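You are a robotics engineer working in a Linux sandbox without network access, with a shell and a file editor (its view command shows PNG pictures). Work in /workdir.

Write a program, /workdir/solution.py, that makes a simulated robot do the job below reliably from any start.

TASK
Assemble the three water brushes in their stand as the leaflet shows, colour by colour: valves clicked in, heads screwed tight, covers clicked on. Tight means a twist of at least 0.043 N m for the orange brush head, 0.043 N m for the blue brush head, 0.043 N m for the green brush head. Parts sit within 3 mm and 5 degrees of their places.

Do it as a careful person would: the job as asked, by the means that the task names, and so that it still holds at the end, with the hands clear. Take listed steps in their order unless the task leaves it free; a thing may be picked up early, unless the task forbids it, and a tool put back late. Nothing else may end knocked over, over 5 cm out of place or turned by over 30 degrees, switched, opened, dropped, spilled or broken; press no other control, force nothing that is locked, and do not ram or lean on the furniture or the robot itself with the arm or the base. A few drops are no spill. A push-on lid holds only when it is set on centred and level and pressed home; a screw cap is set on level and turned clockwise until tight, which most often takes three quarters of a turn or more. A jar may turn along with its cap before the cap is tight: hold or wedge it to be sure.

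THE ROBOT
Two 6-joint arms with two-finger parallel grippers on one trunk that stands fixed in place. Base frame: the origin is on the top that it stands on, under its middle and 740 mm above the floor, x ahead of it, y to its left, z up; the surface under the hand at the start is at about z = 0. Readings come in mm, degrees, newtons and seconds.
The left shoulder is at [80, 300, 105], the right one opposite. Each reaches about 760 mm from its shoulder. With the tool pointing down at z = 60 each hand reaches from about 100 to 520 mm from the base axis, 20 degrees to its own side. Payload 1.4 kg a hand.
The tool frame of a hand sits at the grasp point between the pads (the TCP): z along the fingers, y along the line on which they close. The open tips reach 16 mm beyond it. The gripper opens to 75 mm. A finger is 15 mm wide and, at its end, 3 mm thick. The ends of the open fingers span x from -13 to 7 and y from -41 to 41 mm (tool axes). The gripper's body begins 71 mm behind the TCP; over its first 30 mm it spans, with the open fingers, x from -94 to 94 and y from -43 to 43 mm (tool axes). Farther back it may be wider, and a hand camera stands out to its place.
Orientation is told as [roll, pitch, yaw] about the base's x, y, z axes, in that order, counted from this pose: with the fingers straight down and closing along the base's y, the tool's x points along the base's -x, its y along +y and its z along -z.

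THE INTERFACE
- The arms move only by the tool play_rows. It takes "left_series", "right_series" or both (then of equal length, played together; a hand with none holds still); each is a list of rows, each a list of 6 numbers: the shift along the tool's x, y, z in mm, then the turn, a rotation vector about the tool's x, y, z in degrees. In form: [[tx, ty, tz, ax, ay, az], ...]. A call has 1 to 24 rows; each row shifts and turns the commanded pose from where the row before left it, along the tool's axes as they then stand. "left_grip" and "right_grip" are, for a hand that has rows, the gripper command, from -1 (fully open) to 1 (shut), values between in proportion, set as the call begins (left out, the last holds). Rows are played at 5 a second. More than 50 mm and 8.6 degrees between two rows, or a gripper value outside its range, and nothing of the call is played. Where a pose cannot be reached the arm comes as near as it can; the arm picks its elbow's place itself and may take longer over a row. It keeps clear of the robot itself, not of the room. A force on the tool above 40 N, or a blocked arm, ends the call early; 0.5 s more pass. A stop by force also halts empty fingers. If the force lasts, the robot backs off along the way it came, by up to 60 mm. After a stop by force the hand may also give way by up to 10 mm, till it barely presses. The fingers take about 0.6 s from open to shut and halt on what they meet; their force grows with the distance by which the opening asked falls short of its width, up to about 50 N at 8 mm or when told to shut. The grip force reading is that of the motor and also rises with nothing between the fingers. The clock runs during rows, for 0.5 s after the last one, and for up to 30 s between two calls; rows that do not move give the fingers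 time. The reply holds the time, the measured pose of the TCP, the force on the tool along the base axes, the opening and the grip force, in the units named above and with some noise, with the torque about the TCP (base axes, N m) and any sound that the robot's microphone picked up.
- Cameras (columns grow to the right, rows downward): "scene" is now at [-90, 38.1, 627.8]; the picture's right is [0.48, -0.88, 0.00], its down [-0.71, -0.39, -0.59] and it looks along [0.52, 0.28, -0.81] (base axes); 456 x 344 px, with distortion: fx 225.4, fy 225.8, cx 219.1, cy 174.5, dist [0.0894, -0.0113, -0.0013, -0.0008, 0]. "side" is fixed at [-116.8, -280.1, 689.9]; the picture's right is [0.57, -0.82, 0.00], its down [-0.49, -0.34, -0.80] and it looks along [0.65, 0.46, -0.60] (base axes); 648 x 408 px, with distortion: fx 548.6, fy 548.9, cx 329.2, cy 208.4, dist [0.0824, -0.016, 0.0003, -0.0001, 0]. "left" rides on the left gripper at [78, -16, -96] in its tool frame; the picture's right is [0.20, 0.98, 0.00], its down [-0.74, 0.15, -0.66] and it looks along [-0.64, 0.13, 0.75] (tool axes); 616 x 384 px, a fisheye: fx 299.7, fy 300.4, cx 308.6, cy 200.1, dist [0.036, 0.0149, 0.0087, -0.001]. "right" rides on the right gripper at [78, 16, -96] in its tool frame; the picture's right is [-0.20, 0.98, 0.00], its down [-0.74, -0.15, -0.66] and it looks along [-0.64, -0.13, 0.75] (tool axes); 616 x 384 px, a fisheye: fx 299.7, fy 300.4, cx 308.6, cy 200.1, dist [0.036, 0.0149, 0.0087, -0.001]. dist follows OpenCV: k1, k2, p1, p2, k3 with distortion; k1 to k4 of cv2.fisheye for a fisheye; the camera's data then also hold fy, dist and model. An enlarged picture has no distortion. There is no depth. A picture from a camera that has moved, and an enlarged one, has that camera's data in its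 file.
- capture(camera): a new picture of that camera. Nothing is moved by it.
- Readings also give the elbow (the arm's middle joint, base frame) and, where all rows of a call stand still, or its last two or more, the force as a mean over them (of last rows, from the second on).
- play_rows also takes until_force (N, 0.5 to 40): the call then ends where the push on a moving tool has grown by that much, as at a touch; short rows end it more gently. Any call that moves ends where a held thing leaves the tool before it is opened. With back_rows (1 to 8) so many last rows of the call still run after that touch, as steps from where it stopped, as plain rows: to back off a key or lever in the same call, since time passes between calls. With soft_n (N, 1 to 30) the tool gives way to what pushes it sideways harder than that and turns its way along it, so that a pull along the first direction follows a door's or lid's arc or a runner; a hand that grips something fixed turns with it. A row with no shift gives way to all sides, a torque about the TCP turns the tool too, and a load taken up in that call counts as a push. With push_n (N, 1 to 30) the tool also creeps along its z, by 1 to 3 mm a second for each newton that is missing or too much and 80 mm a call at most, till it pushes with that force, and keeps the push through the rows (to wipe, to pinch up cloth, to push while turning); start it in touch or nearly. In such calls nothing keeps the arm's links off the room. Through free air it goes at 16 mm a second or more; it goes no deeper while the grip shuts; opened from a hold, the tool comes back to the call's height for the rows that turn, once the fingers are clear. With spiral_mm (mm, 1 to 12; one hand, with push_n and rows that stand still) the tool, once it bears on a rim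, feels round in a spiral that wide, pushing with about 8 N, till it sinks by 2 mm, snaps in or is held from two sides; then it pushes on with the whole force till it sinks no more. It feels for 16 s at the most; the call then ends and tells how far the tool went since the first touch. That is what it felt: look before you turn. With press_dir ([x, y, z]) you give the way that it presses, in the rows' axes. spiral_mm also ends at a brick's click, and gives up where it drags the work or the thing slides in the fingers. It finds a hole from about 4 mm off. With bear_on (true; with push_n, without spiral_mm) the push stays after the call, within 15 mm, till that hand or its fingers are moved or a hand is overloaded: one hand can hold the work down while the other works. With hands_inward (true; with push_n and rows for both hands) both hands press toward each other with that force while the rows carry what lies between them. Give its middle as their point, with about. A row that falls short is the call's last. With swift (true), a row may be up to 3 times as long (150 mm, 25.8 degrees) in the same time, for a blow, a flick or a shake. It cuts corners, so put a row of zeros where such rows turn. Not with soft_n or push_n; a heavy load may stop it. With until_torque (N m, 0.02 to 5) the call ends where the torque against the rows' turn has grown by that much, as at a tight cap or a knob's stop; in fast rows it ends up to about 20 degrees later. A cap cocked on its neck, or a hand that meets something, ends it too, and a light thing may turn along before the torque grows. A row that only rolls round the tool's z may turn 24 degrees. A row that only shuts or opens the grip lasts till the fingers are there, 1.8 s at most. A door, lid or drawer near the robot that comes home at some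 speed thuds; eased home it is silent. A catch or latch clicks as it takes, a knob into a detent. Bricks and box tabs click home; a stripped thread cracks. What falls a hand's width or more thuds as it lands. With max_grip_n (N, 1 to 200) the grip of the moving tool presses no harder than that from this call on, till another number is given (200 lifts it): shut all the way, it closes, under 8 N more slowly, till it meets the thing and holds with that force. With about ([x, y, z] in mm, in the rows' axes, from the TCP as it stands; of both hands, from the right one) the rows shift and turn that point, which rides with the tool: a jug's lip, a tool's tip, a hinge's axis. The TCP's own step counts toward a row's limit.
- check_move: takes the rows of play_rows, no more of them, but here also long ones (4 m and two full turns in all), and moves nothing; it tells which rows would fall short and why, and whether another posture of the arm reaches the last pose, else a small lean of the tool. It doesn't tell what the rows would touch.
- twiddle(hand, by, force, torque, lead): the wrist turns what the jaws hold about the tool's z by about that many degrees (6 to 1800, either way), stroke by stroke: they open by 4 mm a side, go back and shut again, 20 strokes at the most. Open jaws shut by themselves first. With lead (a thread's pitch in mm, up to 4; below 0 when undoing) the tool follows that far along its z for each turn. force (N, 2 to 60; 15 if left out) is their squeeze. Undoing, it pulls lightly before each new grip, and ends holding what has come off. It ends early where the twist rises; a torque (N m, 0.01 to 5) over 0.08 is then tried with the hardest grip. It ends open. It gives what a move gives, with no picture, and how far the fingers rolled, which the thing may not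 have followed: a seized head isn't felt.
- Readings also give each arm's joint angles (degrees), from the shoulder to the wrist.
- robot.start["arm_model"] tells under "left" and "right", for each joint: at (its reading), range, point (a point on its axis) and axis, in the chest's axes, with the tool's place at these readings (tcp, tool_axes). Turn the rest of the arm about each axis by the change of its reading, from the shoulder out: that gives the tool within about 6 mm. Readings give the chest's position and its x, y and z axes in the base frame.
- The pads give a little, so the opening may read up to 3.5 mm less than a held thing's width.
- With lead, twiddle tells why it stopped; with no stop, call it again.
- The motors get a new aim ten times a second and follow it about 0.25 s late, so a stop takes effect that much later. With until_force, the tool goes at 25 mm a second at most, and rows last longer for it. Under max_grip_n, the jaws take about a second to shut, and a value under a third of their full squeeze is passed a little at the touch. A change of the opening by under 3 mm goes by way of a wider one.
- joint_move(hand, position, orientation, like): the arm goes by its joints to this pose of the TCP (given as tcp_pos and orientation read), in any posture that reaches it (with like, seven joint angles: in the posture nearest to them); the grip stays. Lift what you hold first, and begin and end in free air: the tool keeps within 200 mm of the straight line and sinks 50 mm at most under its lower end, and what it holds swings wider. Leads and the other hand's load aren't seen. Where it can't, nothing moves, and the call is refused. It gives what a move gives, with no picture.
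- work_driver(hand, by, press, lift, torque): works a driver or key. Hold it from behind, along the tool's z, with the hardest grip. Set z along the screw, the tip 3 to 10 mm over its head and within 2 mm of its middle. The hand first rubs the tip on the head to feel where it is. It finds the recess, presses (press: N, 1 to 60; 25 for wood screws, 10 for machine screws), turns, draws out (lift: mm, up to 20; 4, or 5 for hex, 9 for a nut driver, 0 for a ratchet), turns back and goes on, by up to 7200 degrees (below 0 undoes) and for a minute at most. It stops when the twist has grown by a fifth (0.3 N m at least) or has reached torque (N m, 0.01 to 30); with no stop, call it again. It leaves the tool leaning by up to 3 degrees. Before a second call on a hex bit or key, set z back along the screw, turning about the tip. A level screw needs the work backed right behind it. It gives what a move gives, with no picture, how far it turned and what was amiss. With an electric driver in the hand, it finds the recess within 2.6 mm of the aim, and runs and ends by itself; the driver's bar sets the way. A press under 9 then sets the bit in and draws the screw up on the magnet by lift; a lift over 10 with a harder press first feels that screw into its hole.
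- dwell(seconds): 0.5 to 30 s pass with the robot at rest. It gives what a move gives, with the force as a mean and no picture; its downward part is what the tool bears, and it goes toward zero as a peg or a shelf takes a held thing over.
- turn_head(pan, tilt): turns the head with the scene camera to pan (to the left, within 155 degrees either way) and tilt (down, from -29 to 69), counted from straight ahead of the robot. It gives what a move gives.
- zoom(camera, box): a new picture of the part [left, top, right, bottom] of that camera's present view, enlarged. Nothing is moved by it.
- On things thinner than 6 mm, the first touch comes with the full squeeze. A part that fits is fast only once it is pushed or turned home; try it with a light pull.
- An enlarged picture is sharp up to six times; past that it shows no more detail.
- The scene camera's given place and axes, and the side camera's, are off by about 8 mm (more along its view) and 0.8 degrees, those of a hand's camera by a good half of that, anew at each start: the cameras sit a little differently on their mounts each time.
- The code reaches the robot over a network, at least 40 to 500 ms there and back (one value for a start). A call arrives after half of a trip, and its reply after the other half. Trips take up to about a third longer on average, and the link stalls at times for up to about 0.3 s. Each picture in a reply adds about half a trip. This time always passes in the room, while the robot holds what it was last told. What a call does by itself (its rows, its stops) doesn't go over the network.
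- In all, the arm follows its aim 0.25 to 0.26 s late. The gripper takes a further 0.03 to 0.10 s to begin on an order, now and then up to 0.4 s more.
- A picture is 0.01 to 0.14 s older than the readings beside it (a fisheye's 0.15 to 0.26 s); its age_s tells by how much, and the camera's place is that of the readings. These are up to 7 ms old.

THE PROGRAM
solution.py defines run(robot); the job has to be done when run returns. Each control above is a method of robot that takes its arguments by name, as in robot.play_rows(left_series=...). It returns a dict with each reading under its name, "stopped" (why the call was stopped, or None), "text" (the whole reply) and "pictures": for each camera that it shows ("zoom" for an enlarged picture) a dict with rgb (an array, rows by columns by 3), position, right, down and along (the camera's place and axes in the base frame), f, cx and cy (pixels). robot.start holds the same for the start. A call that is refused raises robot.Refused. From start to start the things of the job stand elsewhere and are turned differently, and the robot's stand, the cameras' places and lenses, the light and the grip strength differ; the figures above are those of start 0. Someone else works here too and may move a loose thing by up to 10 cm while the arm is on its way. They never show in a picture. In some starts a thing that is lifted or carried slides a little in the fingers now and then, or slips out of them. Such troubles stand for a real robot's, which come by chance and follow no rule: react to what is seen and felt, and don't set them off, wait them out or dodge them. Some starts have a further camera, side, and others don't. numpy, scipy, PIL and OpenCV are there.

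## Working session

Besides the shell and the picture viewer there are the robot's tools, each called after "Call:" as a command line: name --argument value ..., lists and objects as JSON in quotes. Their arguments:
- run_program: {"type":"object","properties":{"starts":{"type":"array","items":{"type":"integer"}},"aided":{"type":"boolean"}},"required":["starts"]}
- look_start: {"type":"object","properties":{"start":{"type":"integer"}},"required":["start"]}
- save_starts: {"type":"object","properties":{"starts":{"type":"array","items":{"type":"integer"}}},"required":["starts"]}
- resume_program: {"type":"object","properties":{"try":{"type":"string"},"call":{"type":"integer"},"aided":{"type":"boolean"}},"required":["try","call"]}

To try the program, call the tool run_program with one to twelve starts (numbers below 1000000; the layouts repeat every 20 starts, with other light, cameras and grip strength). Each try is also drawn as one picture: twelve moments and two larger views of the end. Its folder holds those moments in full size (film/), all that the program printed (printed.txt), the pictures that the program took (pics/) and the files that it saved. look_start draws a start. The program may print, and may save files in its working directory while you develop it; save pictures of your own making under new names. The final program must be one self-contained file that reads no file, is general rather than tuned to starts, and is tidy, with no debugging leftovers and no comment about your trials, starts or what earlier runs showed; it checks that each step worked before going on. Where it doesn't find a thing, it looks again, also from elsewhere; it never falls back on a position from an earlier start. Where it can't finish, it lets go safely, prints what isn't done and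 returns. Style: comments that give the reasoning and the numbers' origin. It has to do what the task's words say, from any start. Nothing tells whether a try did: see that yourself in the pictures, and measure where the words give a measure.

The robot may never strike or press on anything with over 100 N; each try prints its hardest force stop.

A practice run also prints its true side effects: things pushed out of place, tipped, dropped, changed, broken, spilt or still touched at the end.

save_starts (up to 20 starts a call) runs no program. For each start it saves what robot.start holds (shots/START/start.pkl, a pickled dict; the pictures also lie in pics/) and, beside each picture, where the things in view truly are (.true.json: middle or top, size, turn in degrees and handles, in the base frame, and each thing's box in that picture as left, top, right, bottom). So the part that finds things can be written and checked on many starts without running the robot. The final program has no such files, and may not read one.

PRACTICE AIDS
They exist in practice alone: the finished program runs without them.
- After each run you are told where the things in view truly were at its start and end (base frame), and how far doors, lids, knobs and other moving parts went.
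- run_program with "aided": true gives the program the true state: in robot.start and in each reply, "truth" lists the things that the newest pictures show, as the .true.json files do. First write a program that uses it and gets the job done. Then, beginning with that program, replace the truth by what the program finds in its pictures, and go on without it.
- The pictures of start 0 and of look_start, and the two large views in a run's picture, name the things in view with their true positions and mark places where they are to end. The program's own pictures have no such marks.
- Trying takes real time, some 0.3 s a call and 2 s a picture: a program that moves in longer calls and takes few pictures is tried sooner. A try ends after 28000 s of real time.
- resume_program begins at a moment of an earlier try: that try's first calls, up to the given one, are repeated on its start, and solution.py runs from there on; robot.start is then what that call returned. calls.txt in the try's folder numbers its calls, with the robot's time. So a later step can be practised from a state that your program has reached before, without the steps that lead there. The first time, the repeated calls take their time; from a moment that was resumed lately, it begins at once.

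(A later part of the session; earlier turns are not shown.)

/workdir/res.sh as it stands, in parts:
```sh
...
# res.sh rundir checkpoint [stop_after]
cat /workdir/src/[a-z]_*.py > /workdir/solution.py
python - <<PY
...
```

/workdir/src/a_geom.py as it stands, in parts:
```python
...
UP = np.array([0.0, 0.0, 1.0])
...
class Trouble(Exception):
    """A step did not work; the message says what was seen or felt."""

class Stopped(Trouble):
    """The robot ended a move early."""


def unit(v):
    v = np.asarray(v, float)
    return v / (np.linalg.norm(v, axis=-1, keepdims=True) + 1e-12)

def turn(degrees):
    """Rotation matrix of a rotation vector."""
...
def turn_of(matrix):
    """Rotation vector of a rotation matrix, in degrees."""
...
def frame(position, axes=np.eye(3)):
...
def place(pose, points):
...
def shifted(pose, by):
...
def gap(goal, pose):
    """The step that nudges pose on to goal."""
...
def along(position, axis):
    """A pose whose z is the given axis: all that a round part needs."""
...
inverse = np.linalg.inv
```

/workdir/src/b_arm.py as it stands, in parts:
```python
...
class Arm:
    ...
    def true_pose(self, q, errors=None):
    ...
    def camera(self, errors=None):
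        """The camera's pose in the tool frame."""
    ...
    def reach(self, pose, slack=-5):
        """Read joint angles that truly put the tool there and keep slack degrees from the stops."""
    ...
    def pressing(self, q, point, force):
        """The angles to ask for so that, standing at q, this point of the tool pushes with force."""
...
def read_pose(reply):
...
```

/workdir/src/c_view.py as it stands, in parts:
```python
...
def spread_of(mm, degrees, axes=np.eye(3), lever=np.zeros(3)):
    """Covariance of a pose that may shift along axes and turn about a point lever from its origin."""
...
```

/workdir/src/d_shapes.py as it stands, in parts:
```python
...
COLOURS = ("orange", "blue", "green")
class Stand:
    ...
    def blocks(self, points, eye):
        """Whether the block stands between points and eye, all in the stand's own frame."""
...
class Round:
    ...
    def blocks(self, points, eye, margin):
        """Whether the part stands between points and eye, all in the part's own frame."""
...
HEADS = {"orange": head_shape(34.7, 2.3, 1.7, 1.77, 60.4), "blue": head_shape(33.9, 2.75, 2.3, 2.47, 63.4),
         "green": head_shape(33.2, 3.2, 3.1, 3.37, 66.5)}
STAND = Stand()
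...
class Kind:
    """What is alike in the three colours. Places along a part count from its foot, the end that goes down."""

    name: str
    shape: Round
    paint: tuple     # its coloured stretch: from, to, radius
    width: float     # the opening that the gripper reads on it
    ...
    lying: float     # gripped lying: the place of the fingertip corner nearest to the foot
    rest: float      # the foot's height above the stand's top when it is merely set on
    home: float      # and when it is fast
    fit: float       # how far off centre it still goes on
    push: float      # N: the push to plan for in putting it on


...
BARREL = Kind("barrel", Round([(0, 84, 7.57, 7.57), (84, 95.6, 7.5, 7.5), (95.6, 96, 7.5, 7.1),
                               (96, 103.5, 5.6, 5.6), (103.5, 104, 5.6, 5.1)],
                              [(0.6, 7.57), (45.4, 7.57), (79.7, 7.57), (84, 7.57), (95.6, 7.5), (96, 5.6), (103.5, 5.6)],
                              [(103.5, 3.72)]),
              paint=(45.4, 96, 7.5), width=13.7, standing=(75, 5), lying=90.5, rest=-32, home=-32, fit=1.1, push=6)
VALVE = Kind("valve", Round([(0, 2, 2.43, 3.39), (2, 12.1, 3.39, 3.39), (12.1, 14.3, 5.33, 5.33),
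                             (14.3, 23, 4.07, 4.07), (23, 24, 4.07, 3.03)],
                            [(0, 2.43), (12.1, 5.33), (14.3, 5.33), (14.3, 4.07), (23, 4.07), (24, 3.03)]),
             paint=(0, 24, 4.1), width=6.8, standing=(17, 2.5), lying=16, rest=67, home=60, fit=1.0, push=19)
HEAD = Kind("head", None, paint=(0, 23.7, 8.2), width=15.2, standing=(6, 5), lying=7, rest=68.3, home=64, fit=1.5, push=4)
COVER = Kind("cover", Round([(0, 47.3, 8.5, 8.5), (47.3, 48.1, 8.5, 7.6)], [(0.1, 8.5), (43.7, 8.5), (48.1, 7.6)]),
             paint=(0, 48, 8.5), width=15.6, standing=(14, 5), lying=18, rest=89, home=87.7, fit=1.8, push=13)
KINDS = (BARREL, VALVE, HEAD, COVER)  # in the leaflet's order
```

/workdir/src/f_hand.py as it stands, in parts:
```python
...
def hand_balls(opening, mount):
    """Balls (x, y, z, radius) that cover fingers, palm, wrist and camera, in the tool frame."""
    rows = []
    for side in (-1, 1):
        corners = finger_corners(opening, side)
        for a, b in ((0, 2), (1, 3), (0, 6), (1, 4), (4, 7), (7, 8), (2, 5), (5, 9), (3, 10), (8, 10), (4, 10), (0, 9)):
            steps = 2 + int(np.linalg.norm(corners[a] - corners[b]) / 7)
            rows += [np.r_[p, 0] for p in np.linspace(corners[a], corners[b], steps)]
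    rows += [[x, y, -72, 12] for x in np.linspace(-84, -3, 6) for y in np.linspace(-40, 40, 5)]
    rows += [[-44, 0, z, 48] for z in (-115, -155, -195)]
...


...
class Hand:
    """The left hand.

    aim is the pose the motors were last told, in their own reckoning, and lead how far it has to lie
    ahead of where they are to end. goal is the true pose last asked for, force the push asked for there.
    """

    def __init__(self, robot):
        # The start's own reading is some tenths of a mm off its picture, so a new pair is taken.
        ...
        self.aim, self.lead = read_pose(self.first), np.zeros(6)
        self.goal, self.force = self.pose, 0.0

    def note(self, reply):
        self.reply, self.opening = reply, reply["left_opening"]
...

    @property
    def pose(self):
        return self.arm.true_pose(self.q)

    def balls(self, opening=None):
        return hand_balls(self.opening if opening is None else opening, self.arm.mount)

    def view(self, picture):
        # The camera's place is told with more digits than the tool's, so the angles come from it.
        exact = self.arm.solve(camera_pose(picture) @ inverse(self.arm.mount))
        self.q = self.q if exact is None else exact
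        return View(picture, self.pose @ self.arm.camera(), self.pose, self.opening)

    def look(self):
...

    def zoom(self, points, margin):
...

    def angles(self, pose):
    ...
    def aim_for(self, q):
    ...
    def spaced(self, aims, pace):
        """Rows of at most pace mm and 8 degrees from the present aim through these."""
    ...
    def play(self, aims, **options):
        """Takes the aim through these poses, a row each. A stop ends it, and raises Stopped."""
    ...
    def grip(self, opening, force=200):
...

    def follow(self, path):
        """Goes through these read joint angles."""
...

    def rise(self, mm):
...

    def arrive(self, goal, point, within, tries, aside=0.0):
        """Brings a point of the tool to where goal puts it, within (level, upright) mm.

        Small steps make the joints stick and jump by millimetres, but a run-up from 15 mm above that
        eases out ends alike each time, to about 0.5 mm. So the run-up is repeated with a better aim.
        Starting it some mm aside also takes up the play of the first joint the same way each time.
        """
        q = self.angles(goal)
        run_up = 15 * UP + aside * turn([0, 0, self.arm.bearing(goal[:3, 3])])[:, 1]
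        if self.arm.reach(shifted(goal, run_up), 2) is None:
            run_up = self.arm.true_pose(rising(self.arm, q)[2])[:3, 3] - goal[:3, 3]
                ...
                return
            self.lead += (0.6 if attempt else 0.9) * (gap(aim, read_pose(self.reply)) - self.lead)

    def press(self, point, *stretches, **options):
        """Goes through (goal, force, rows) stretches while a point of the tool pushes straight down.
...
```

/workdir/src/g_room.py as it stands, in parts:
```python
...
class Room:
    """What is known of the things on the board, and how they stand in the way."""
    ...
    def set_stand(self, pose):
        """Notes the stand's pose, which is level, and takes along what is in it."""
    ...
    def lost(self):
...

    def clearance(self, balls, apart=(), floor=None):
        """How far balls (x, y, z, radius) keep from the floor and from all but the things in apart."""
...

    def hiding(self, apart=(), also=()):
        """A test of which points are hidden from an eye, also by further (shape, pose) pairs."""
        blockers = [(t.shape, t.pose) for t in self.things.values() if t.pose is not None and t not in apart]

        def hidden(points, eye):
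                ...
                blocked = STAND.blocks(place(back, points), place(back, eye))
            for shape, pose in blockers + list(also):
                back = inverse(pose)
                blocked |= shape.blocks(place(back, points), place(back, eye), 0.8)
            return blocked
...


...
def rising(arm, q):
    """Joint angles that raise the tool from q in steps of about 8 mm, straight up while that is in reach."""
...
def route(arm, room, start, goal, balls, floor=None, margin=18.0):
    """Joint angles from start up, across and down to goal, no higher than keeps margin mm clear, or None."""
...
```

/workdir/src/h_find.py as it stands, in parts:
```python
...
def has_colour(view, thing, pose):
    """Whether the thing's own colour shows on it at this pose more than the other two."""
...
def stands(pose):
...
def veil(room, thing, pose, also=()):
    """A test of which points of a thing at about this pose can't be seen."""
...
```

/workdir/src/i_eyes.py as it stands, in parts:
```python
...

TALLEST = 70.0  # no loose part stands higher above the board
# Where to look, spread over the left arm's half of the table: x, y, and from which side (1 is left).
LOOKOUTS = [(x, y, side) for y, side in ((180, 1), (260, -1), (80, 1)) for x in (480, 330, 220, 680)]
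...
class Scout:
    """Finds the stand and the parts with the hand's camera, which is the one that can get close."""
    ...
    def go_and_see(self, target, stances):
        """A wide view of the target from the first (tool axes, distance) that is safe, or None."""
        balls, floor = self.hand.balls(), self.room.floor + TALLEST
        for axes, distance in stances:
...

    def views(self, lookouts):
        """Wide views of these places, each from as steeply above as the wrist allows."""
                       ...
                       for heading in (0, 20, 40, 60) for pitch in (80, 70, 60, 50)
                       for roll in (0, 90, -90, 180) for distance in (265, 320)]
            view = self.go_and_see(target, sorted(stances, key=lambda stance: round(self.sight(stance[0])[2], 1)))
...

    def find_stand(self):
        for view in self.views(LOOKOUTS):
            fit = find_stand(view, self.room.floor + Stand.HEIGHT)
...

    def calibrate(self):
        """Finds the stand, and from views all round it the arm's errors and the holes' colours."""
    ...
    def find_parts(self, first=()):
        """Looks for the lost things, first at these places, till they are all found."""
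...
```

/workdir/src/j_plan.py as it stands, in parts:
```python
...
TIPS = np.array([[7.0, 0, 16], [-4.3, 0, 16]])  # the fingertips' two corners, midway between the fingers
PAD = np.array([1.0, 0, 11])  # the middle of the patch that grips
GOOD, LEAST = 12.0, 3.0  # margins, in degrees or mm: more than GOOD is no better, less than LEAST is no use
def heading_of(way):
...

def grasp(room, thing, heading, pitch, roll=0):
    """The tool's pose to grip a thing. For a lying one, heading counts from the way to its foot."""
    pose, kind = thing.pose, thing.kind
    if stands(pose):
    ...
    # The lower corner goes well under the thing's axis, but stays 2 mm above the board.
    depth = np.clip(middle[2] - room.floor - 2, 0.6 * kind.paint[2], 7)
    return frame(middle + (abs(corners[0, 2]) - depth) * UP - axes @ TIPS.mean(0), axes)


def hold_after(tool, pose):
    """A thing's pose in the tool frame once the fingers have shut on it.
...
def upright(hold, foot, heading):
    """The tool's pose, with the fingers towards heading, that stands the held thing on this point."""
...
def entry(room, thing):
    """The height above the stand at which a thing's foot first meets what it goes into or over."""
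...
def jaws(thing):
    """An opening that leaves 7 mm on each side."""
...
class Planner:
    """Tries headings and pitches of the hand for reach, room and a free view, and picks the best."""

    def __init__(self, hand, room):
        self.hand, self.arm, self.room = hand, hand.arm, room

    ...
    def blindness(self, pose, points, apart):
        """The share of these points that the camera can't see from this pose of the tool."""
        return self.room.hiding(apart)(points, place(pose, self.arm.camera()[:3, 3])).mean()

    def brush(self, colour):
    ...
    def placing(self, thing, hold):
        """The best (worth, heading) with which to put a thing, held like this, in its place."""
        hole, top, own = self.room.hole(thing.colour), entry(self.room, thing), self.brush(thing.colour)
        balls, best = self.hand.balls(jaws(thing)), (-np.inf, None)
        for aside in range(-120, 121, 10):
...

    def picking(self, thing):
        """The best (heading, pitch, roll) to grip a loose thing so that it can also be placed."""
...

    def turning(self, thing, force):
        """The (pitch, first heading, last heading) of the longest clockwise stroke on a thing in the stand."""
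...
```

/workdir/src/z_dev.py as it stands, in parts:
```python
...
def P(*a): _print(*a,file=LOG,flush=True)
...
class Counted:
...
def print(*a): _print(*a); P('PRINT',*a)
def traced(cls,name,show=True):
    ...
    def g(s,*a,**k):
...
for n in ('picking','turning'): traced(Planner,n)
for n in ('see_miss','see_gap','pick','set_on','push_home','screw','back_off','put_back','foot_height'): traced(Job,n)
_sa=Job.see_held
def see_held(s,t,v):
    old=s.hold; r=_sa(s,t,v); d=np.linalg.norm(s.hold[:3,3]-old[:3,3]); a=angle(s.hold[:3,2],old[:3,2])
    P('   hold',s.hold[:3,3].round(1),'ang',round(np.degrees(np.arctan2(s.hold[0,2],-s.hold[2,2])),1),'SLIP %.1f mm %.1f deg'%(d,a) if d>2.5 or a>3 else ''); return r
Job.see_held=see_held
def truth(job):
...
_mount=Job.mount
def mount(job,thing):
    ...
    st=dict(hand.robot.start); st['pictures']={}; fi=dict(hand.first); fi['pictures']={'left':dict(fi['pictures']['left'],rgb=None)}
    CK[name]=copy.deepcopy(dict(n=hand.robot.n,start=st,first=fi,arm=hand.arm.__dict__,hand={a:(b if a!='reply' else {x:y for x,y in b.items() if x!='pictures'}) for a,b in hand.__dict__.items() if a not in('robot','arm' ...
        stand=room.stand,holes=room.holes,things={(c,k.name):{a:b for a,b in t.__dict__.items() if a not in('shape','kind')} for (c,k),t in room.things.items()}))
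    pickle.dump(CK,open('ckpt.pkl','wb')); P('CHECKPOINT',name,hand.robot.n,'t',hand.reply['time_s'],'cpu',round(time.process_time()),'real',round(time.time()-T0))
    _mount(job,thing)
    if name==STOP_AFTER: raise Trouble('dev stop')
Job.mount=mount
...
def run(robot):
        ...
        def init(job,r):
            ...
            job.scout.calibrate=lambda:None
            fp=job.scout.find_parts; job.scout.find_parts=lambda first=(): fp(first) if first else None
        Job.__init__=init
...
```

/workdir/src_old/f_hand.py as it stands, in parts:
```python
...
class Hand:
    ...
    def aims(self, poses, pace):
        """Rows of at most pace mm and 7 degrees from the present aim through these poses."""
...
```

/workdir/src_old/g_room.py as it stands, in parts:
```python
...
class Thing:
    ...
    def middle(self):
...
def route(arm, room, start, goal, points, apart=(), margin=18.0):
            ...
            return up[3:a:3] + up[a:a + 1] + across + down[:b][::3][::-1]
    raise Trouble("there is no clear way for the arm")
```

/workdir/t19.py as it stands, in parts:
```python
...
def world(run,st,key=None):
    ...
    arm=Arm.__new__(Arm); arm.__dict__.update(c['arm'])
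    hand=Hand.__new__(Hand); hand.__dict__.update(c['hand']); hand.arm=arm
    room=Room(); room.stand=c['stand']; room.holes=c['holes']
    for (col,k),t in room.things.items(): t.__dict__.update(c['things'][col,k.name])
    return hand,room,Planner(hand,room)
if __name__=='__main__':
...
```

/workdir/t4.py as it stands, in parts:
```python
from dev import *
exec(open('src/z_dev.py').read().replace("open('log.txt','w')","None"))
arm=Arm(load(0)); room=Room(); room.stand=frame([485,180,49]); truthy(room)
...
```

Call:
run_program --starts '[0]'

```text
start 0: the program ran to its end; ended at 2 s after 2 calls; force stops 0; side effects: none; picture: runs/049_start0/film.png
truly, at the start (base frame, mm): orange brush barrel middle [721.0, 189.0, 22.0], turned 90.0 degrees; blue brush barrel middle [721.0, 129.0, 22.0], turned 90.0 degrees; green brush barrel middle [721.0, 249.0, 22.0], turned 90.0 degrees; orange brush valve middle [335.0, 130.0, 22.0], turned 180.0 degrees; orange brush head middle [270.0, 250.0, 39.0], turned 180.0 degrees; orange bristle cover middle [205.0, 190.0, 33.0], turned 180.0 degrees; blue brush valve middle [335.0, 250.0, 22.0], turned 180.0 degrees; blue brush head middle [270.0, 190.0, 40.0], turned 180.0 degrees; blue bristle cover middle [205.0, 130.0, 33.0], turned 180.0 degrees; green brush valve middle [335.0, 190.0, 22.0], turned 180.0 degrees; green brush head middle [270.0, 130.0, 42.0], turned 180.0 degrees; green bristle cover middle [205.0, 250.0, 33.0], turned 180.0 degrees; water brush stand middle [485.0, 180.0, 29.0], turned 180.0 degrees; brush project board middle [485.0, 160.0, 12.0], turned 180.0 degrees; water brush leaflet middle [538.0, -149.0, 133.0], turned 178.0 degrees
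truly, at the end (base frame, mm): orange brush barrel middle [721.0, 189.0, 22.0], turned 90.0 degrees; blue brush barrel middle [721.0, 129.0, 22.0], turned 90.0 degrees; green brush barrel middle [721.0, 249.0, 22.0], turned 90.0 degrees; orange brush valve middle [335.0, 130.0, 22.0], turned 180.0 degrees; orange brush head middle [270.0, 250.0, 39.0], turned 180.0 degrees; orange bristle cover middle [205.0, 190.0, 33.0], turned 180.0 degrees; blue brush valve middle [335.0, 250.0, 22.0], turned 180.0 degrees; blue brush head middle [270.0, 190.0, 40.0], turned 180.0 degrees; blue bristle cover middle [205.0, 130.0, 33.0], turned 180.0 degrees; green brush valve middle [335.0, 190.0, 22.0], turned 180.0 degrees; green brush head middle [270.0, 130.0, 42.0], turned 180.0 degrees; green bristle cover middle [205.0, 250.0, 33.0], turned 180.0 degrees; water brush stand middle [485.0, 180.0, 29.0], turned 180.0 degrees; brush project board middle [485.0, 160.0, 12.0], turned 180.0 degrees; water brush leaflet middle [538.0, -149.0, 133.0], turned 178.0 degrees
```

View /workdir/runs/049_start0/leaf.png

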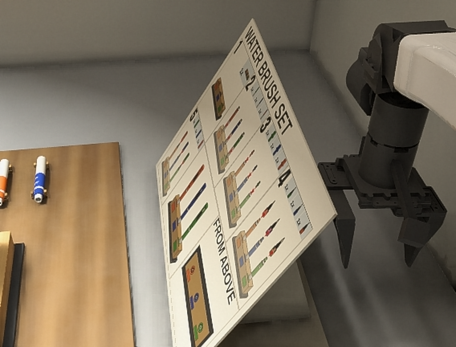

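```bash
cd /workdir && rm -rf src_old && cp -r src src_old && python - <<'E'
import re
def sub(f,a,b,n=1):
    s=open('src/'+f).read(); assert s.count(a)>=1,(f,a); open('src/'+f,'w').write(s.replace(a,b) if n==0 else s.replace(a,b,n))
# ---- geometry
sub('a_geom.py','''class Stopped(Trouble):
    """The robot ended a move early."""
''','''class Stopped(Trouble):
    """The robot ended a move early."""


class Unseen(Trouble):
    """Something is not where it was, so the table has to be looked over again."""
''')
# ---- hand
sub('f_hand.py','''    ahead of where they are to end. goal is the true pose last asked for, force the push asked for there.
    """
''','''    ahead of where they are to end. goal is the true pose last asked for, force the push asked for there.
    held is the thing in the fingers, or None, and hold its pose in the tool frame.
    """
''')
sub('f_hand.py','''        self.goal, self.force = self.pose, 0.0

    def note''','''        self.goal, self.force, self.held, self.hold = self.pose, 0.0, None, None

    def note''')
sub('f_hand.py','''    def balls(self, opening=None):
        return hand_balls(self.opening if opening is None else opening, self.arm.mount)
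''','''    @property
    def foot(self):
        """The middle of the held thing's lower end, in the tool frame."""
        return self.hold[:3, 3]

    def balls(self):
        """Balls that cover the hand as it is now, with what it holds."""
        balls = hand_balls(self.opening, self.arm.mount)
        if self.held is None:
            return balls
        heights = np.linspace(self.held.shape.radius, self.held.shape.length - 3, 10)[:, None]
        return np.vstack([balls, np.c_[place(self.hold, heights * UP), np.full(10, self.held.shape.radius)]])
''')
sub('f_hand.py','''            rows = []
            for aim in aims[first:first + 24]:
                step = inverse(self.aim) @ aim
                rows.append(np.r_[step[:3, 3], turn_of(step[:3, :3])].tolist())
                self.aim = aim
            self.note(self.robot.play_rows(left_series=rows, **options))
''','''            rows, reached = [], self.aim
            for aim in aims[first:first + 24]:
                step = inverse(reached) @ aim
                # The robot rounds shifts to 0.1 mm; unless that is done here too, the two aims drift apart.
                shift, by = step[:3, 3].round(1), turn_of(step[:3, :3]).round(2)
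                rows.append(np.r_[shift, by].tolist())
                reached = reached @ frame(shift, turn(by))
            self.note(self.robot.play_rows(left_series=rows, **options))
            self.aim = reached
''')
sub('f_hand.py','''    def arrive(self, goal, point, within, tries, aside=0.0):''','''    def arrive(self, goal, point, within, tries, back=UP):''')
sub('f_hand.py','''        Small steps make the joints stick and jump by millimetres, but a run-up from 15 mm above that
        eases out ends alike each time, to about 0.5 mm. So the run-up is repeated with a better aim.
        Starting it some mm aside also takes up the play of the first joint the same way each time.
        """
        q = self.angles(goal)
        run_up = 15 * UP + aside * turn([0, 0, self.arm.bearing(goal[:3, 3])])[:, 1]
''','''        Small steps make the joints stick and jump by millimetres, but a run-up from 15 mm back that
        eases out ends alike each time, to about 0.5 mm. So the run-up is repeated with a better aim.
        """
        q, run_up = self.angles(goal), 15 * back
''')
sub('f_hand.py','''            self.lead += (0.6 if attempt else 0.9) * (gap(aim, read_pose(self.reply)) - self.lead)
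''','''            # Friction and sag call for 7 mm at most: more would only press on something in the way.
            self.lead += (0.6 if attempt else 0.9) * (gap(aim, read_pose(self.reply)) - self.lead)
            self.lead = self.lead.clip(-9, 9)
''')
s=open('src/f_hand.py').read().rstrip('\n')
s+='''

    def wiggle(self, point, tug, heading):
        """Keeps goal and push, and tugs a point of the tool to and fro with tug N along three level lines."""
        q = self.angles(self.goal)
        forces = [tug * share * turn([0, 0, heading + line])[:, 0] - self.force * UP
                  for line in (0, 60, 120) for share in (0.6, 1, 0.6, 0, -0.6, -1, -0.6, 0)]
        self.play(self.spaced([self.aim_for(self.arm.pressing(q, point, force)) for force in forces], 45))


'''
open('src/f_hand.py','w').write(s)
# ---- room
sub('g_room.py','''    def hiding(self, apart=(), also=()):
        """A test of which points are hidden from an eye, also by further (shape, pose) pairs."""
        blockers = [(t.shape, t.pose) for t in self.things.values() if t.pose is not None and t not in apart]
''','''    def hiding(self, apart=(), also=(), doubt=3.0):
        """A test of which points are hidden from an eye, also by further (shape, pose) pairs.

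        Loose things were seen from afar only, so they count as doubt mm wider.
        """
        blockers = [(thing.shape, thing.pose, doubt if thing.state == "loose" else 0.8)
                    for thing in self.things.values() if thing.pose is not None and thing not in apart]
''')
sub('g_room.py','''            for shape, pose in blockers + list(also):
                back = inverse(pose)
                blocked |= shape.blocks(place(back, points), place(back, eye), 0.8)''','''            for shape, pose, margin in blockers + [(*pair, 0.8) for pair in also]:
                back = inverse(pose)
                blocked |= shape.blocks(place(back, points), place(back, eye), margin)''')
sub('g_room.py','''    def clearance(self''','''    def tallest(self):
        """The height under which everything stays, wherever it may have been moved to."""
        tops = [place(thing.pose, thing.shape.length * UP)[2] for thing in self.things.values() if thing.state == "fast"]
        return max(tops + [self.floor + max(shape.length for shape in HEADS.values()) + 3])

    def clearance(self''')
# ---- shapes
sub('d_shapes.py','''    rest: float      # the foot's height above the stand's top when it is merely set on
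    home: float      # and when it is fast
    fit: float       # how far off centre it still goes on
''','''    catch: float     # the foot's height above the stand's top when it is caught on a rim,
    rest: float      # when it is merely set on,
    home: float      # and when it is fast
    fit: float       # how far off centre it is still felt into place
    feel: float      # N: the push for that, so light that it doesn't swing in the fingers
''')
sub('d_shapes.py','lying=90.5, rest=-32, home=-32, fit=1.1, push=6)','lying=90.5,\n              catch=0, rest=-32, home=-32, fit=1.5, feel=1.5, push=6)')
sub('d_shapes.py','lying=16, rest=67, home=60, fit=1.0, push=19)','lying=16,\n             catch=70.6, rest=67, home=60, fit=1.1, feel=2.5, push=19)')
sub('d_shapes.py','lying=7, rest=68.3, home=64, fit=1.5, push=4)','lying=7,\n            catch=74.3, rest=68.3, home=64, fit=1.4, feel=2.5, push=4)')
sub('d_shapes.py','lying=18, rest=89, home=87.7, fit=1.8, push=13)','lying=18,\n             catch=97, rest=89, home=87.7, fit=1.8, feel=1.5, push=13)')
# ---- eyes
sub('i_eyes.py','TALLEST = 70.0  # no loose part stands higher above the board\n','')
sub('i_eyes.py','self.room.floor + TALLEST','self.room.tallest()')
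sub('i_eyes.py','for distance in (265, 320)]','for distance in (265, 320, 380)]')
sub('i_eyes.py','''    def find_stand(self):
        for view in self.views(LOOKOUTS):''','''    def find_stand(self, first=()):
        for view in self.views(list(first) + LOOKOUTS):''')
s=open('src/i_eyes.py').read().rstrip('\n')
s+='''

    def look_again(self, near):
        """When one thing has moved, others may have: finds the stand and the loose things anew."""
        self.find_stand([(*self.room.stand[:2, 3], 1)])
        former = {thing: thing.pose for thing in self.room.things.values() if thing.state == "loose"}
        for thing in former:
            thing.pose = None
        try:
            self.find_parts([(*near[:2], 1)])
        finally:
            # What doesn't show now may only be hidden, so the hand keeps clear of its last place.
            for thing in self.room.lost():
                thing.pose = former[thing]


'''
open('src/i_eyes.py','w').write(s)
# ---- planning
sub('j_plan.py','''def grasp(room, thing, heading, pitch, roll=0):
    """The tool's pose to grip a thing. For a lying one, heading counts from the way to its foot."""
''','''def grasp(room, thing, heading, pitch, roll=0, lean=0):
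    """The tool's pose to grip a thing.

    For a lying one, heading counts from the way to its foot, and lean turns the hand round its axis.
    """
''')
sub('j_plan.py','''    depth = np.clip(middle[2] - room.floor - 2, 0.6 * kind.paint[2], 7)
    return frame(middle + (abs(corners[0, 2]) - depth) * UP - axes @ TIPS.mean(0), axes)
''','''    depth = np.clip(middle[2] - room.floor - 2 - dip(thing, lean), 0.6 * kind.paint[2], 7)
    over = turn(lean * pose[:3, 2])
    return frame(middle + over @ ((abs(corners[0, 2]) - depth) * UP - axes @ TIPS.mean(0)), over @ axes)


def dip(thing, lean):
    """How much lower one of the open fingers, 3 mm thick, gets when the hand leans."""
    return (jaws(thing) / 2 + 3) * abs(np.sin(np.radians(lean)))
''')
sub('j_plan.py','''        return self.room.hiding(apart)(points, place(pose, self.arm.camera()[:3, 3])).mean()
''','''        return self.room.hiding(apart, doubt=8)(points, place(pose, self.arm.camera()[:3, 3])).mean()

    def balls(self, thing):
        return hand_balls(jaws(thing), self.arm.mount)
''')
sub('j_plan.py','self.hand.balls(jaws(thing))','self.balls(thing)',0)
sub('j_plan.py','''    def __init__(self, hand, room):
        self.hand, self.arm, self.room = hand, hand.arm, room''','''    def __init__(self, arm, room):
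        self.arm, self.room = arm, room''')
s=open('src/j_plan.py').read()
a=s.index('    def picking('); b=s.index('    def turning(')
s=s[:a]+'''    def stances(self, thing):
        """Ways to grip a loose thing, as (cost in mm of margin, (heading, pitch, roll, lean))."""
        if stands(thing.pose):
            bearing = self.arm.bearing(thing.pose[:3, 3])
            # At about 58 degrees the thing's side lies along the whole of the pad.
            return [(0.015 * abs(aside) + 0.12 * abs(pitch - 58), (bearing + aside, pitch, 0, 0))
                    for aside in range(-120, 121, 10) for pitch in range(30, 76, 5)]
        # Far out the wrist can't rise, so the camera hangs low and may have to dodge the stand. A lean
        # keeps the pads square on the thing, if there is room under it; gripping askew is the last resort.
        height = place(thing.pose, thing.kind.lying * UP)[2] - self.room.floor
        leans = [lean for lean in range(-30, 31, 10) if lean == 0 or dip(thing, lean) < height - 3]
        return [(0.6 * abs(askew) + 0.08 * abs(lean) + 0.03 * abs(pitch - 50), (askew, pitch, roll, lean))
                for askew in range(-24, 25, 4) for pitch in range(34, 91, 2) for roll in (0, 180) for lean in leans]

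    def picking(self, thing, least=LEAST):
        """The best stance to grip a loose thing so that it can also be placed."""
        balls, placings, best = self.balls(thing), {}, (-np.inf, None)
        watched = place(thing.pose, np.linspace(*thing.kind.paint[:2], 6)[:, None] * UP)
        for cost, stance in sorted(self.stances(thing)):
            if GOOD - cost <= best[0]:
                break
            pose = grasp(self.room, thing, *stance)
            floor = place(pose, TIPS)[:, 2].min() - dip(thing, stance[3]) - GOOD  # the fingertips are meant to go low
            margin = self.margin([pose, shifted(pose, 12 * UP)], balls, [thing], floor)
            if margin > least and margin - cost > best[0]:
                if stance[1:3] not in placings:
                    placings[stance[1:3]] = self.placing(thing, hold_after(pose, thing.pose))[0]
                worth = margin - cost - 6 * self.blindness(pose, watched, [thing]) + placings[stance[1:3]] - GOOD
                best = max(best, (worth, stance), key=lambda option: option[0])
        if best[1] is None:
            raise Trouble("no way to grip it leaves the hand room")
        return best[1]

'''+s[b:]
open('src/j_plan.py','w').write(s)
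E
cat > src/k_job.py <<'E'
# ---------------------------------------------------------------- close looks

SEEN = 0.65  # a fit with this much of its outline on edges has found its thing; wrong ones get about half


class Gauge:
    """Measures things near the hand in enlarged pictures, to some tenths of a mm."""

    def __init__(self, hand, room):
        self.hand, self.room = hand, room

    def loose(self, thing, mm):
        """Corrects the pose of a loose thing, known to about mm; it is lost if it isn't there."""
        pose, length = thing.pose, thing.shape.length
        view = self.hand.zoom(place(pose, [0 * UP, length * UP]), 10 + 2 * mm)
        doubts = ([mm, mm, 1.2], 0.5) if stands(pose) else ([mm, mm, 0.8 * mm], [0.7, 0.7, 2])
        spread = spread_of(*doubts, lever=pose[:3, 2] * thing.kind.lying)
        fit = Fit(view, thing.shape, pose, spread, veil(self.room, thing, pose))
        if fit.support < SEEN or not has_colour(view, thing, fit.pose):
            thing.pose = None
            raise Unseen("it is not seen where it was")
        thing.pose = fit.pose

    def held(self, view):
        """Measures how the held thing sits in the fingers, and gives its pose. It may have slid or swung."""
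        hand = self.hand
        hand.check_grip(hand.held)
        fits, skew = [], 1 + 15 * abs(hand.hold[1, 2])
        for swing, mm in ((0, 1.5), (0, 4), (-12, 2), (12, 2), (-24, 2), (24, 2), (-38, 2), (38, 2)):
            guess = view.tool @ frame(PAD, turn([0, swing, 0])) @ frame(-PAD) @ hand.hold
            spread = spread_of([mm, 0.4, mm], [skew, 4, skew], view.tool[:3, :3], place(view.tool, PAD) - guess[:3, 3])
            fits.append(Fit(view, hand.held.shape, guess, spread))
            if fits[-1].support > 0.85:
                break
        fit = max(fits, key=lambda fit: fit.support)
        if fit.support < SEEN:
            raise Trouble("it can't be made out in the fingers")
        hand.hold = inverse(view.tool) @ fit.pose
        return fit.pose

    def base(self, view, colour, kind, mm, also=()):
        """Corrects where a brush stands, by its part of this kind or else by the stand, and gives that pose.

        The arm's remaining errors of 2 or 3 mm differ from pose to pose. They are put down to the
        stand's place, so that it is right for the pose from which it was seen last.
        """
        room = self.room
        if kind is None:
            shape, pose, point, apart = STAND, room.stand, room.holes[colour], [STAND]
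        else:
            base = room.things[colour, kind]
            shape, pose, point, apart = base.shape, base.pose, base.shape.length * UP, [base]
        spread = spread_of([mm, mm, 0.6 * mm], 0.3 if kind is None else 0.5, lever=pose[:3, :3] @ point)
        fit = Fit(view, shape, pose, spread, room.hiding(apart, also))
        if fit.support < SEEN or kind is not None and not has_colour(view, base, fit.pose):
            raise Unseen("its place is not seen where it was")
        room.set_stand(shifted(room.stand, place(fit.pose, point) - place(pose, point)))
        return fit.pose

    def miss(self, mm):
        """How far the held thing's foot is from the middle of what it goes into or over."""
        hand, room, thing = self.hand, self.room, self.hand.held
        hole = room.hole(thing.colour)
        if thing.kind is BARREL:
            points = [hole + side * 60 * room.stand[:3, 0] for side in (-1, 1)]
        else:
            points = [hole + (thing.kind.home - 22) * UP, place(hand.pose @ hand.hold, thing.shape.length * UP)]
        view = hand.zoom(np.array(points), 10)
        pose = self.held(view)
        self.base(view, thing.colour, {BARREL: None, COVER: HEAD}.get(thing.kind, BARREL), mm, [(thing.shape, pose)])
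        return pose[:3, 3] - room.hole(thing.colour) - entry(room, thing) * UP

    def above_home(self, thing):
        """How far above home a thing in the stand sits; it is lost if it isn't there."""
        kind, hole = thing.kind, self.room.hole(thing.colour)
        heights = (0, 72) if kind is BARREL else (42, kind.home + thing.shape.length + 4)
        view = self.hand.zoom(hole + np.array(heights)[:, None] * UP, 12)
        if kind is BARREL:
            self.base(view, thing.colour, None, 2)
            home, doubt = thing.pose, [0.7, 0.7, 3]
        else:
            barrel = self.base(view, thing.colour, BARREL, 2.5)
            home, doubt = barrel @ frame((kind.home - BARREL.home) * UP), [0.25, 0.25, 3]
        fit = Fit(view, thing.shape, home, spread_of(doubt, 0.8), veil(self.room, thing, home))
        if fit.support < SEEN:
            thing.state, thing.pose = "loose", None
            raise Unseen("it is not seen in its place")
        return (fit.pose[:3, 3] - home[:3, 3]) @ home[:3, 2]


# ---------------------------------------------------------------- the job

LIGHT = 8.0   # N: with this push on it, a barrel stays put in its hole while its head runs down the thread
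FIRM = 20.0   # N: and with this while the head is tightened; 15 is just enough
TIGHT = 0.05  # N m: the 0.043 asked for, and a little more
ATTEMPTS = 6  # for each part


class Job:
    """Puts the parts in one by one."""

    def __init__(self, robot):
        self.robot, self.room, self.hand = robot, Room(), Hand(robot)
        self.scout, self.gauge = Scout(self.hand, self.room), Gauge(self.hand, self.room)
        self.planner = Planner(self.hand.arm, self.room)
        self.taken_from = None  # the poses of tool and thing when it was picked up

    # ------------------------------------------------------------ gripping and carrying

    def travel(self, pose):
        """Goes to a pose by a clear way."""
        hand = self.hand
        path = route(hand.arm, self.room, hand.q, hand.angles(pose), hand.balls())
        if path is None:
            raise Trouble("there is no clear way for the arm")
        hand.follow(path)

    def hover(self, thing, stance):
        """Brings the open fingers 12 mm over a thing's top, ready to come down."""
        hand, pose = self.hand, grasp(self.room, thing, *stance)
        hand.grip(jaws(thing))
        # The height of what lies is the less certain, and a leaning hand has one finger lower.
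        top = place(thing.pose, thing.shape.length * UP)[2] + (0 if stands(thing.pose) else thing.shape.radius + 8)
        steps = int(np.ceil((top + 12 - place(pose, TIPS)[:, 2].min()) / 8))
        self.travel(hand.arm.true_pose(rising(hand.arm, hand.angles(pose))[steps]))

    def pick(self, thing):
        """Comes down round a loose thing by sight, grips and lifts it, and sees how it sits."""
        hand = self.hand
        # Seen from afar its place is good to 5 mm: too rough for tight spots, but enough to get a close look.
        rough = self.planner.picking(thing, -5)
        self.hover(thing, rough)
        self.gauge.loose(thing, 5)
        stance = self.planner.picking(thing)
        if abs(np.subtract(stance, rough)).max() > 3:
            self.hover(thing, stance)
            self.gauge.loose(thing, 2.5)
        back = turn(stance[3] * thing.pose[:3, 2]) @ UP
        hand.arrive(shifted(grasp(self.room, thing, *stance), 11 * back), TIPS[0], (1.5, 2.5), 4, back)
        for _ in range(3):
            self.gauge.loose(thing, 1.5)
            goal = grasp(self.room, thing, *stance)
            if np.linalg.norm(place(goal, TIPS[0]) - place(hand.pose, TIPS[0])) < 1.4:
                break
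            hand.arrive(goal, TIPS[0], (0.8, 0.9), 4, back)
        # Gripped askew, a barrel has to turn into line, which its cradle allows only once it is lifted.
        askew = not stands(thing.pose) and stance[0] != 0
        hand.shut(thing, 10 if askew else 200)
        self.taken_from, thing.state, thing.pose = (hand.pose, hand.pose @ hand.hold), "held", None
        if askew:
            hand.rise(24)
            hand.grip(0)
        hand.rise(16 if askew else 40)
        self.gauge.held(hand.zoom(place(hand.pose @ hand.hold, [0 * UP, thing.shape.length * UP]), 18))

    def put_back(self, thing):
        """Sets a held thing down where it was taken from, making up for a swing in the fingers if the arm can."""
        hand, (tool, pose) = self.hand, self.taken_from
        if hand.arm.reach(shifted(pose @ inverse(hand.hold), 16 * UP), LEAST) is not None:
            tool = pose @ inverse(hand.hold)
        self.travel(shifted(tool, 16 * UP))
        hand.arrive(shifted(tool, 1.5 * UP), PAD, (1.0, 1.5), 3)
        thing.state, thing.pose = "loose", pose
        hand.let_go(thing)
        hand.rise(40)

    # ------------------------------------------------------------ putting on

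    def standing_at(self, height, heading=None):
        """The tool's pose that has the held thing upright, with its foot so high over its hole."""
        heading = heading_of(self.hand.goal[:3, 2]) if heading is None else heading
        return upright(self.hand.hold, self.room.hole(self.hand.held.colour) + height * UP, heading)

    def foot_height(self):
        # Under a push, the motors read the tool 0.3 mm a newton deeper than it is.
        hand = self.hand
        return place(hand.pose, hand.foot)[2] - self.room.hole(hand.held.colour)[2] + 0.3 * hand.force

    def line_up(self, thing, heading):
        """Brings the held thing's foot 3.5 mm over its place, till it is seen to be there. Gives its height."""
        hand, top = self.hand, entry(self.room, thing)
        # A run-up from a little aside takes up the play of the first joint the same way each time.
        back = UP + turn([0, 0, hand.arm.bearing(self.room.hole(thing.colour))])[:, 1] / 3
        for hop in range(7):
            hand.arrive(self.standing_at(top + 3.5, heading), hand.foot, (0.6, 1.5), 2, back)
            miss = self.gauge.miss(1.5)
            if np.hypot(*miss[:2]) < thing.kind.fit + 0.2 * hop and miss[2] < 6:
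                hand.goal, hand.lead = hand.pose, gap(hand.aim, read_pose(hand.reply))
                return top + miss[2]
        raise Trouble("it can't be lined up with its place")

    def sinks_below(self, height, tugs):
        """Whether the held thing's foot gets below this height, if need be by ever stronger wiggles."""
        for k, tug in enumerate(tugs):
            # From more than 6 mm higher it is not on the rim, but on something else.
            if not 0 < self.foot_height() - height < 6:
                break
            self.hand.wiggle(self.hand.foot, tug, 20 * k)
        return self.foot_height() <= height

    def set_on(self, thing):
        """Lines the held thing up by sight, feels it over the rim and lowers it all the way."""
        hand, kind, top = self.hand, thing.kind, entry(self.room, thing)
        heading = self.planner.placing(thing, hand.hold)[1]
        if heading is None:
            raise Trouble("held like this, it can't be brought to its place")
        self.travel(self.standing_at(top + 20, heading))
        self.gauge.miss(3)
        for _ in range(3):
            rows = int((self.line_up(thing, heading) - kind.catch + 1) / 1.5) + 1
            # It lands before it is pushed, for in free air a push would carry the hand aside.
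            landed = self.standing_at(kind.catch - 1, heading)
            hand.press(hand.foot, (landed, 0, rows), (landed, 0, 2), (landed, kind.feel, 3))
            # To slide on the rim it takes a tug of 0.4 times the push.
            if self.sinks_below(kind.catch - 2, 0.4 * kind.feel + np.array([0.7, 1.4, 2.1])):
                hand.press(hand.foot, (self.standing_at(kind.rest, heading), 3.5, 3 + int((kind.catch - kind.rest) / 3)))
                # What is this far on stays there: lifting it again would pull the barrel out of the stand.
                if self.sinks_below(kind.rest + 2.5, [2]) or self.foot_height() < kind.rest + 7:
                    thing.state = "set"
                    self.room.set_stand(self.room.stand)
                    return
            hand.press(hand.foot, (self.standing_at(self.foot_height(), heading), 0, 3),
                       (self.standing_at(top + 6, heading), 0, 8))
        raise Trouble("it does not go in")

    def regrip(self, thing, heading, pitch, above):
        """Grips a thing in the stand, which sits so far above home, with the hand already round or over it."""
        thing.pose = frame(self.room.hole(thing.colour) + (thing.kind.home + above) * UP)
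        self.hand.arrive(grasp(self.room, thing, heading, pitch), TIPS[0], (1.5, 1.5), 4)
        self.hand.shut(thing)

    def release(self, thing):
        """Eases off the push, opens, and rises enough for a free look at the thing."""
        self.hand.press(self.hand.foot, (self.standing_at(self.foot_height()), 0, 6))
        self.hand.let_go(thing)
        self.hand.rise(24)

    def push_home(self, thing):
        """Presses a barrel to the bottom of its hole, or a valve or cover till it clicks, and looks at it."""
        hand, kind = self.hand, thing.kind
        if hand.held is None:
            pitch, first, last = self.planner.turning(thing, kind.push)
            self.hover(thing, ((first + last) / 2, pitch))
            self.regrip(thing, (first + last) / 2, pitch, self.gauge.above_home(thing))
        # A cover clicks at about 4 N and a valve at about 11.
        for force in (kind.push,) if kind is BARREL else np.arange(7, kind.push + 1, 6):
            if kind is BARREL or "snap" not in hand.heard:
                hand.press(hand.foot, (self.standing_at(kind.home), force, 6))
        self.release(thing)
        above = self.gauge.above_home(thing)
        if above > (2.8 if kind is BARREL else 2.0 if "snap" in hand.heard else 0.6):
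            raise Trouble(f"it sits {above:.1f} mm too high")

    def screw(self, thing):
        """Turns a head clockwise stroke by stroke till it is seen to be down and felt to be tight.

        The thread takes two turns for its 4 mm. The other arm can't reach round the leaflet to hold
        the barrel, so the push on the head holds it by its friction in the stand.
        """
        hand = self.hand
        if hand.held is not None:
            self.release(thing)
        pitch, first, last = self.planner.turning(thing, FIRM)
        self.hover(thing, (first, pitch))
        rows, turned, firmly = int((first - last) / 7) + 1, 0, 0
        while turned < 2000:
            above = self.gauge.above_home(thing)
            self.regrip(thing, first, pitch, above)
            start, end = (grasp(self.room, thing, heading, pitch) for heading in (first, last))
            axis = place(inverse(start), thing.pose[:3, 3])
            # The last 0.7 mm, and what the sight of it may be off by, are less than 200 degrees.
            down = above < (0.7 if turned < 1100 else 1.4)
            force = FIRM if down or turned > 900 else LIGHT
            try:
                hand.press(axis, (start, force, 5))
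                hand.press(axis, (end, force, rows), **({"until_torque": TIGHT} if down and firmly >= 200 else {}))
            except Stopped:
                if "torque" not in (hand.reply["stopped"] or ""):
                    raise
                self.release(thing)
                return
            turned, firmly = turned + first - last, firmly + down * (first - last)
            hand.press(axis, (end, 0, 5))
            hand.let_go(thing)
            hand.press(axis, (start, 0, rows))
        raise Trouble(f"it is {above:.1f} mm from home and not felt to be tight")

    # ------------------------------------------------------------ the course of the work

    def advance(self, thing):
        """Takes a thing from whatever state it is in to fast."""
        if thing.state == "loose":
            if thing.pose is None:
                raise Unseen("it is not seen")
            self.pick(thing)
            self.hand.heard = ""
        if thing.state == "held":
            self.set_on(thing)
        if thing.kind is HEAD:
            self.screw(thing)
        else:
            self.push_home(thing)
        thing.state = "fast"
        self.room.set_stand(self.room.stand)

    def recover(self, thing, trouble, give_up_hold):
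        """After trouble: takes the push off, lets go of what isn't being carried, rises, and looks again."""
        hand, near = self.hand, self.hand.pose[:3, 3]
        hand.follow([hand.q])
        if thing.state == "held" and hand.opening < 4:
            # What slips out over its place may well have dropped into it.
            in_place = np.hypot(*(place(hand.pose, hand.foot) - self.room.hole(thing.colour))[:2]) < 6
            thing.state = "set" if in_place else "loose"
            self.room.set_stand(self.room.stand)
        if thing.state != "held":
            hand.let_go(thing)
        hand.rise(56)
        if thing.state == "held" and give_up_hold:
            self.put_back(thing)
        if isinstance(trouble, Unseen) or thing in self.room.lost():
            if hand.held is None:
                hand.grip(75)
            self.scout.look_again(near)

    def mount(self, thing):
        for attempt in range(ATTEMPTS):
            try:
                return self.advance(thing)
            except (Trouble, self.robot.Refused) as trouble:
                print(f"{thing}: {trouble}")
                try:
                    # Every third time a held thing is set down: for a better grip, or for good.
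                    self.recover(thing, trouble, attempt % 3 == 2)
                except (Trouble, self.robot.Refused) as further:
                    print(f"{thing}: {further}")
        if self.hand.held is not None:
            raise Trouble(f"{thing}: it can't be set down where it was")

    def work(self):
        room = self.room
        self.scout.calibrate()
        self.scout.find_parts()
        # Far holes first: the hand then never has to reach over a taller brush.
        order = sorted(COLOURS, key=lambda colour: -np.linalg.norm(room.hole(colour) - self.hand.arm.points[0]))
        for stage, kind in enumerate(KINDS):
            for colour in order:
                if all(room.things[colour, earlier].state == "fast" for earlier in KINDS[:stage]):
                    self.mount(room.things[colour, kind])
        self.hand.rise(80)


def run(robot):
    job = Job(robot)
    try:
        job.work()
    except (Trouble, robot.Refused) as trouble:
        print(trouble)
    undone = [str(thing) for thing in job.room.things.values() if thing.state != "fast"]
    print("Not done: " + ", ".join(undone) if undone else "All three brushes are assembled.")
E
python - <<'E'
def sub(f,a,b,n=1):
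    s=open('/workdir/src/'+f).read(); assert s.count(a)>=1,(f,a); open('/workdir/src/'+f,'w').write(s.replace(a,b) if n==0 else s.replace(a,b,n))
sub('f_hand.py','''    def follow(self''','''    def check_grip(self, thing):
        # A valve held by its flange reads 2.5 mm more, a barrel by its neck 4 mm less.
        if not 0.6 * thing.kind.width < self.opening < thing.kind.width + 3.2:
            raise Trouble(f"the fingers stand at {self.opening:.0f} mm, not on it")

    def shut(self, thing, force=200):
        self.grip(0, force)
        self.check_grip(thing)
        self.held, self.hold = thing, hold_after(self.pose, thing.pose)

    def let_go(self, thing):
        self.grip(jaws(thing))
        self.held = self.hold = None

    def follow(self''')
sub('z_dev.py',"for n in ('see_miss','see_gap','pick','set_on','push_home','screw','back_off','put_back','foot_height'): traced(Job,n)","for n in ('pick','set_on','push_home','screw','recover','put_back'): traced(Job,n)\nfor n in ('miss','above_home'): traced(Gauge,n)\ntraced(Hand,'wiggle'); traced(Scout,'look_again')\n_fh=Job.foot_height\ndef fh(s):\n    r=_fh(s)\n    if r!=getattr(s,'_fh',None): P('   foot',round(r,1))\n    s._fh=r; return r\nJob.foot_height=fh")
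sub('z_dev.py','''_sa=Job.see_held
def see_held(s,t,v):
    old=s.hold; r=_sa(s,t,v);''','''_sa=Gauge.held
def see_held(g,v):
    s=g.hand; old=s.hold; r=_sa(g,v);''')
sub('z_dev.py','Job.see_held=see_held','Gauge.held=see_held')
sub('z_dev.py',"if a not in('robot','arm','first')}","if a not in('robot','arm','first','held')}")
sub('z_dev.py',"    _mount(job,thing)\n","    if thing.state!='fast': _mount(job,thing)\n")
sub('z_dev.py',"job.scout.find_parts=lambda first=(): fp(first) if first else None","job.scout.find_parts=lambda first=(): fp(first) if len(first) else None")
E
sed -i 's/Planner(hand,room)/Planner(arm,room)/; s/hand.arm=arm/hand.arm=arm; hand.held=None/' t19.py
cat > t21.py <<'E'
from t19 import *
import time
for st in range(2,10):
    hand,room,pl=world(47,st); arm=hand.arm; out=[]
    for (c,k),t in room.things.items():
        if k is BARREL:
            t0=time.time(); r=pl.picking(t,-5)
            t.pose=along(room.stand[:3,3]+[288,{'orange':9,'blue':-51,'green':69}[c],-26.5],[-1,0,0])
            try: s=pl.picking(t)
            except Trouble as e: s=str(e)
            out.append(f'{c} {r} {s} {time.time()-t0:.0f}s')
        elif st==4: out.append(f'{t} {np.round(pl.picking(t))}')
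    print(st,' | '.join(out))
E
python t21.py
```

```text
2 orange (0, 56, 0, 30) (4, 56, 0, 30) 5s | blue (0, 46, 0, 0) (0, 46, 0, 0) 1s | green (0, 50, 0, 0) (0, 50, 0, 0) 1s
3 orange (0, 56, 0, 20) (4, 56, 0, 30) 5s | blue (0, 46, 0, 0) (0, 46, 0, 0) 1s | green (0, 50, 0, 0) (0, 50, 0, 0) 1s
4 orange (0, 54, 0, 20) (4, 54, 0, 30) 6s | blue (0, 44, 0, 0) (0, 44, 0, 0) 1s | green (0, 50, 0, 0) (0, 50, 0, 0) 1s | orange valve [-31.  60.   0.   0.] | blue valve [-10.  60.   0.   0.] | green valve [-21.  60.   0.   0.] | orange head [  0  90 180 -10] | blue head [-37.  60.   0.   0.] | green head [-29.  55.   0.   0.] | orange cover [24. 50.  0.  0.] | blue cover [-39.  60.   0.   0.] | green cover [12. 60.  0.  0.]
5 orange (8, 54, 0, 30) (0, 56, 0, 30) 5s | blue (0, 46, 0, 0) (0, 46, 0, 0) 1s | green (0, 50, 0, 0) (0, 50, 0, 0) 1s
6 orange (4, 56, 0, 30) (4, 56, 0, 30) 5s | blue (0, 46, 0, 0) (0, 46, 0, 0) 1s | green (0, 50, 0, 0) (0, 50, 0, 0) 1s
7 orange (0, 56, 0, 20) (4, 56, 0, 30) 4s | blue (0, 48, 0, 0) (0, 48, 0, 0) 1s | green (0, 50, 0, 0) (0, 50, 0, 0) 2s
8 orange (4, 54, 0, 20) (4, 54, 0, 30) 7s | blue (0, 44, 0, 0) (0, 44, 0, 0) 1s | green (0, 50, 0, 0) (0, 50, 0, 0) 1s
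9 orange (-24, 48, 0, 10) (4, 52, 0, 30) 6s | blue (0, 42, 0, 0) (0, 40, 0, 0) 1s | green (0, 46, 0, 0) (0, 46, 0, 0) 1s
```

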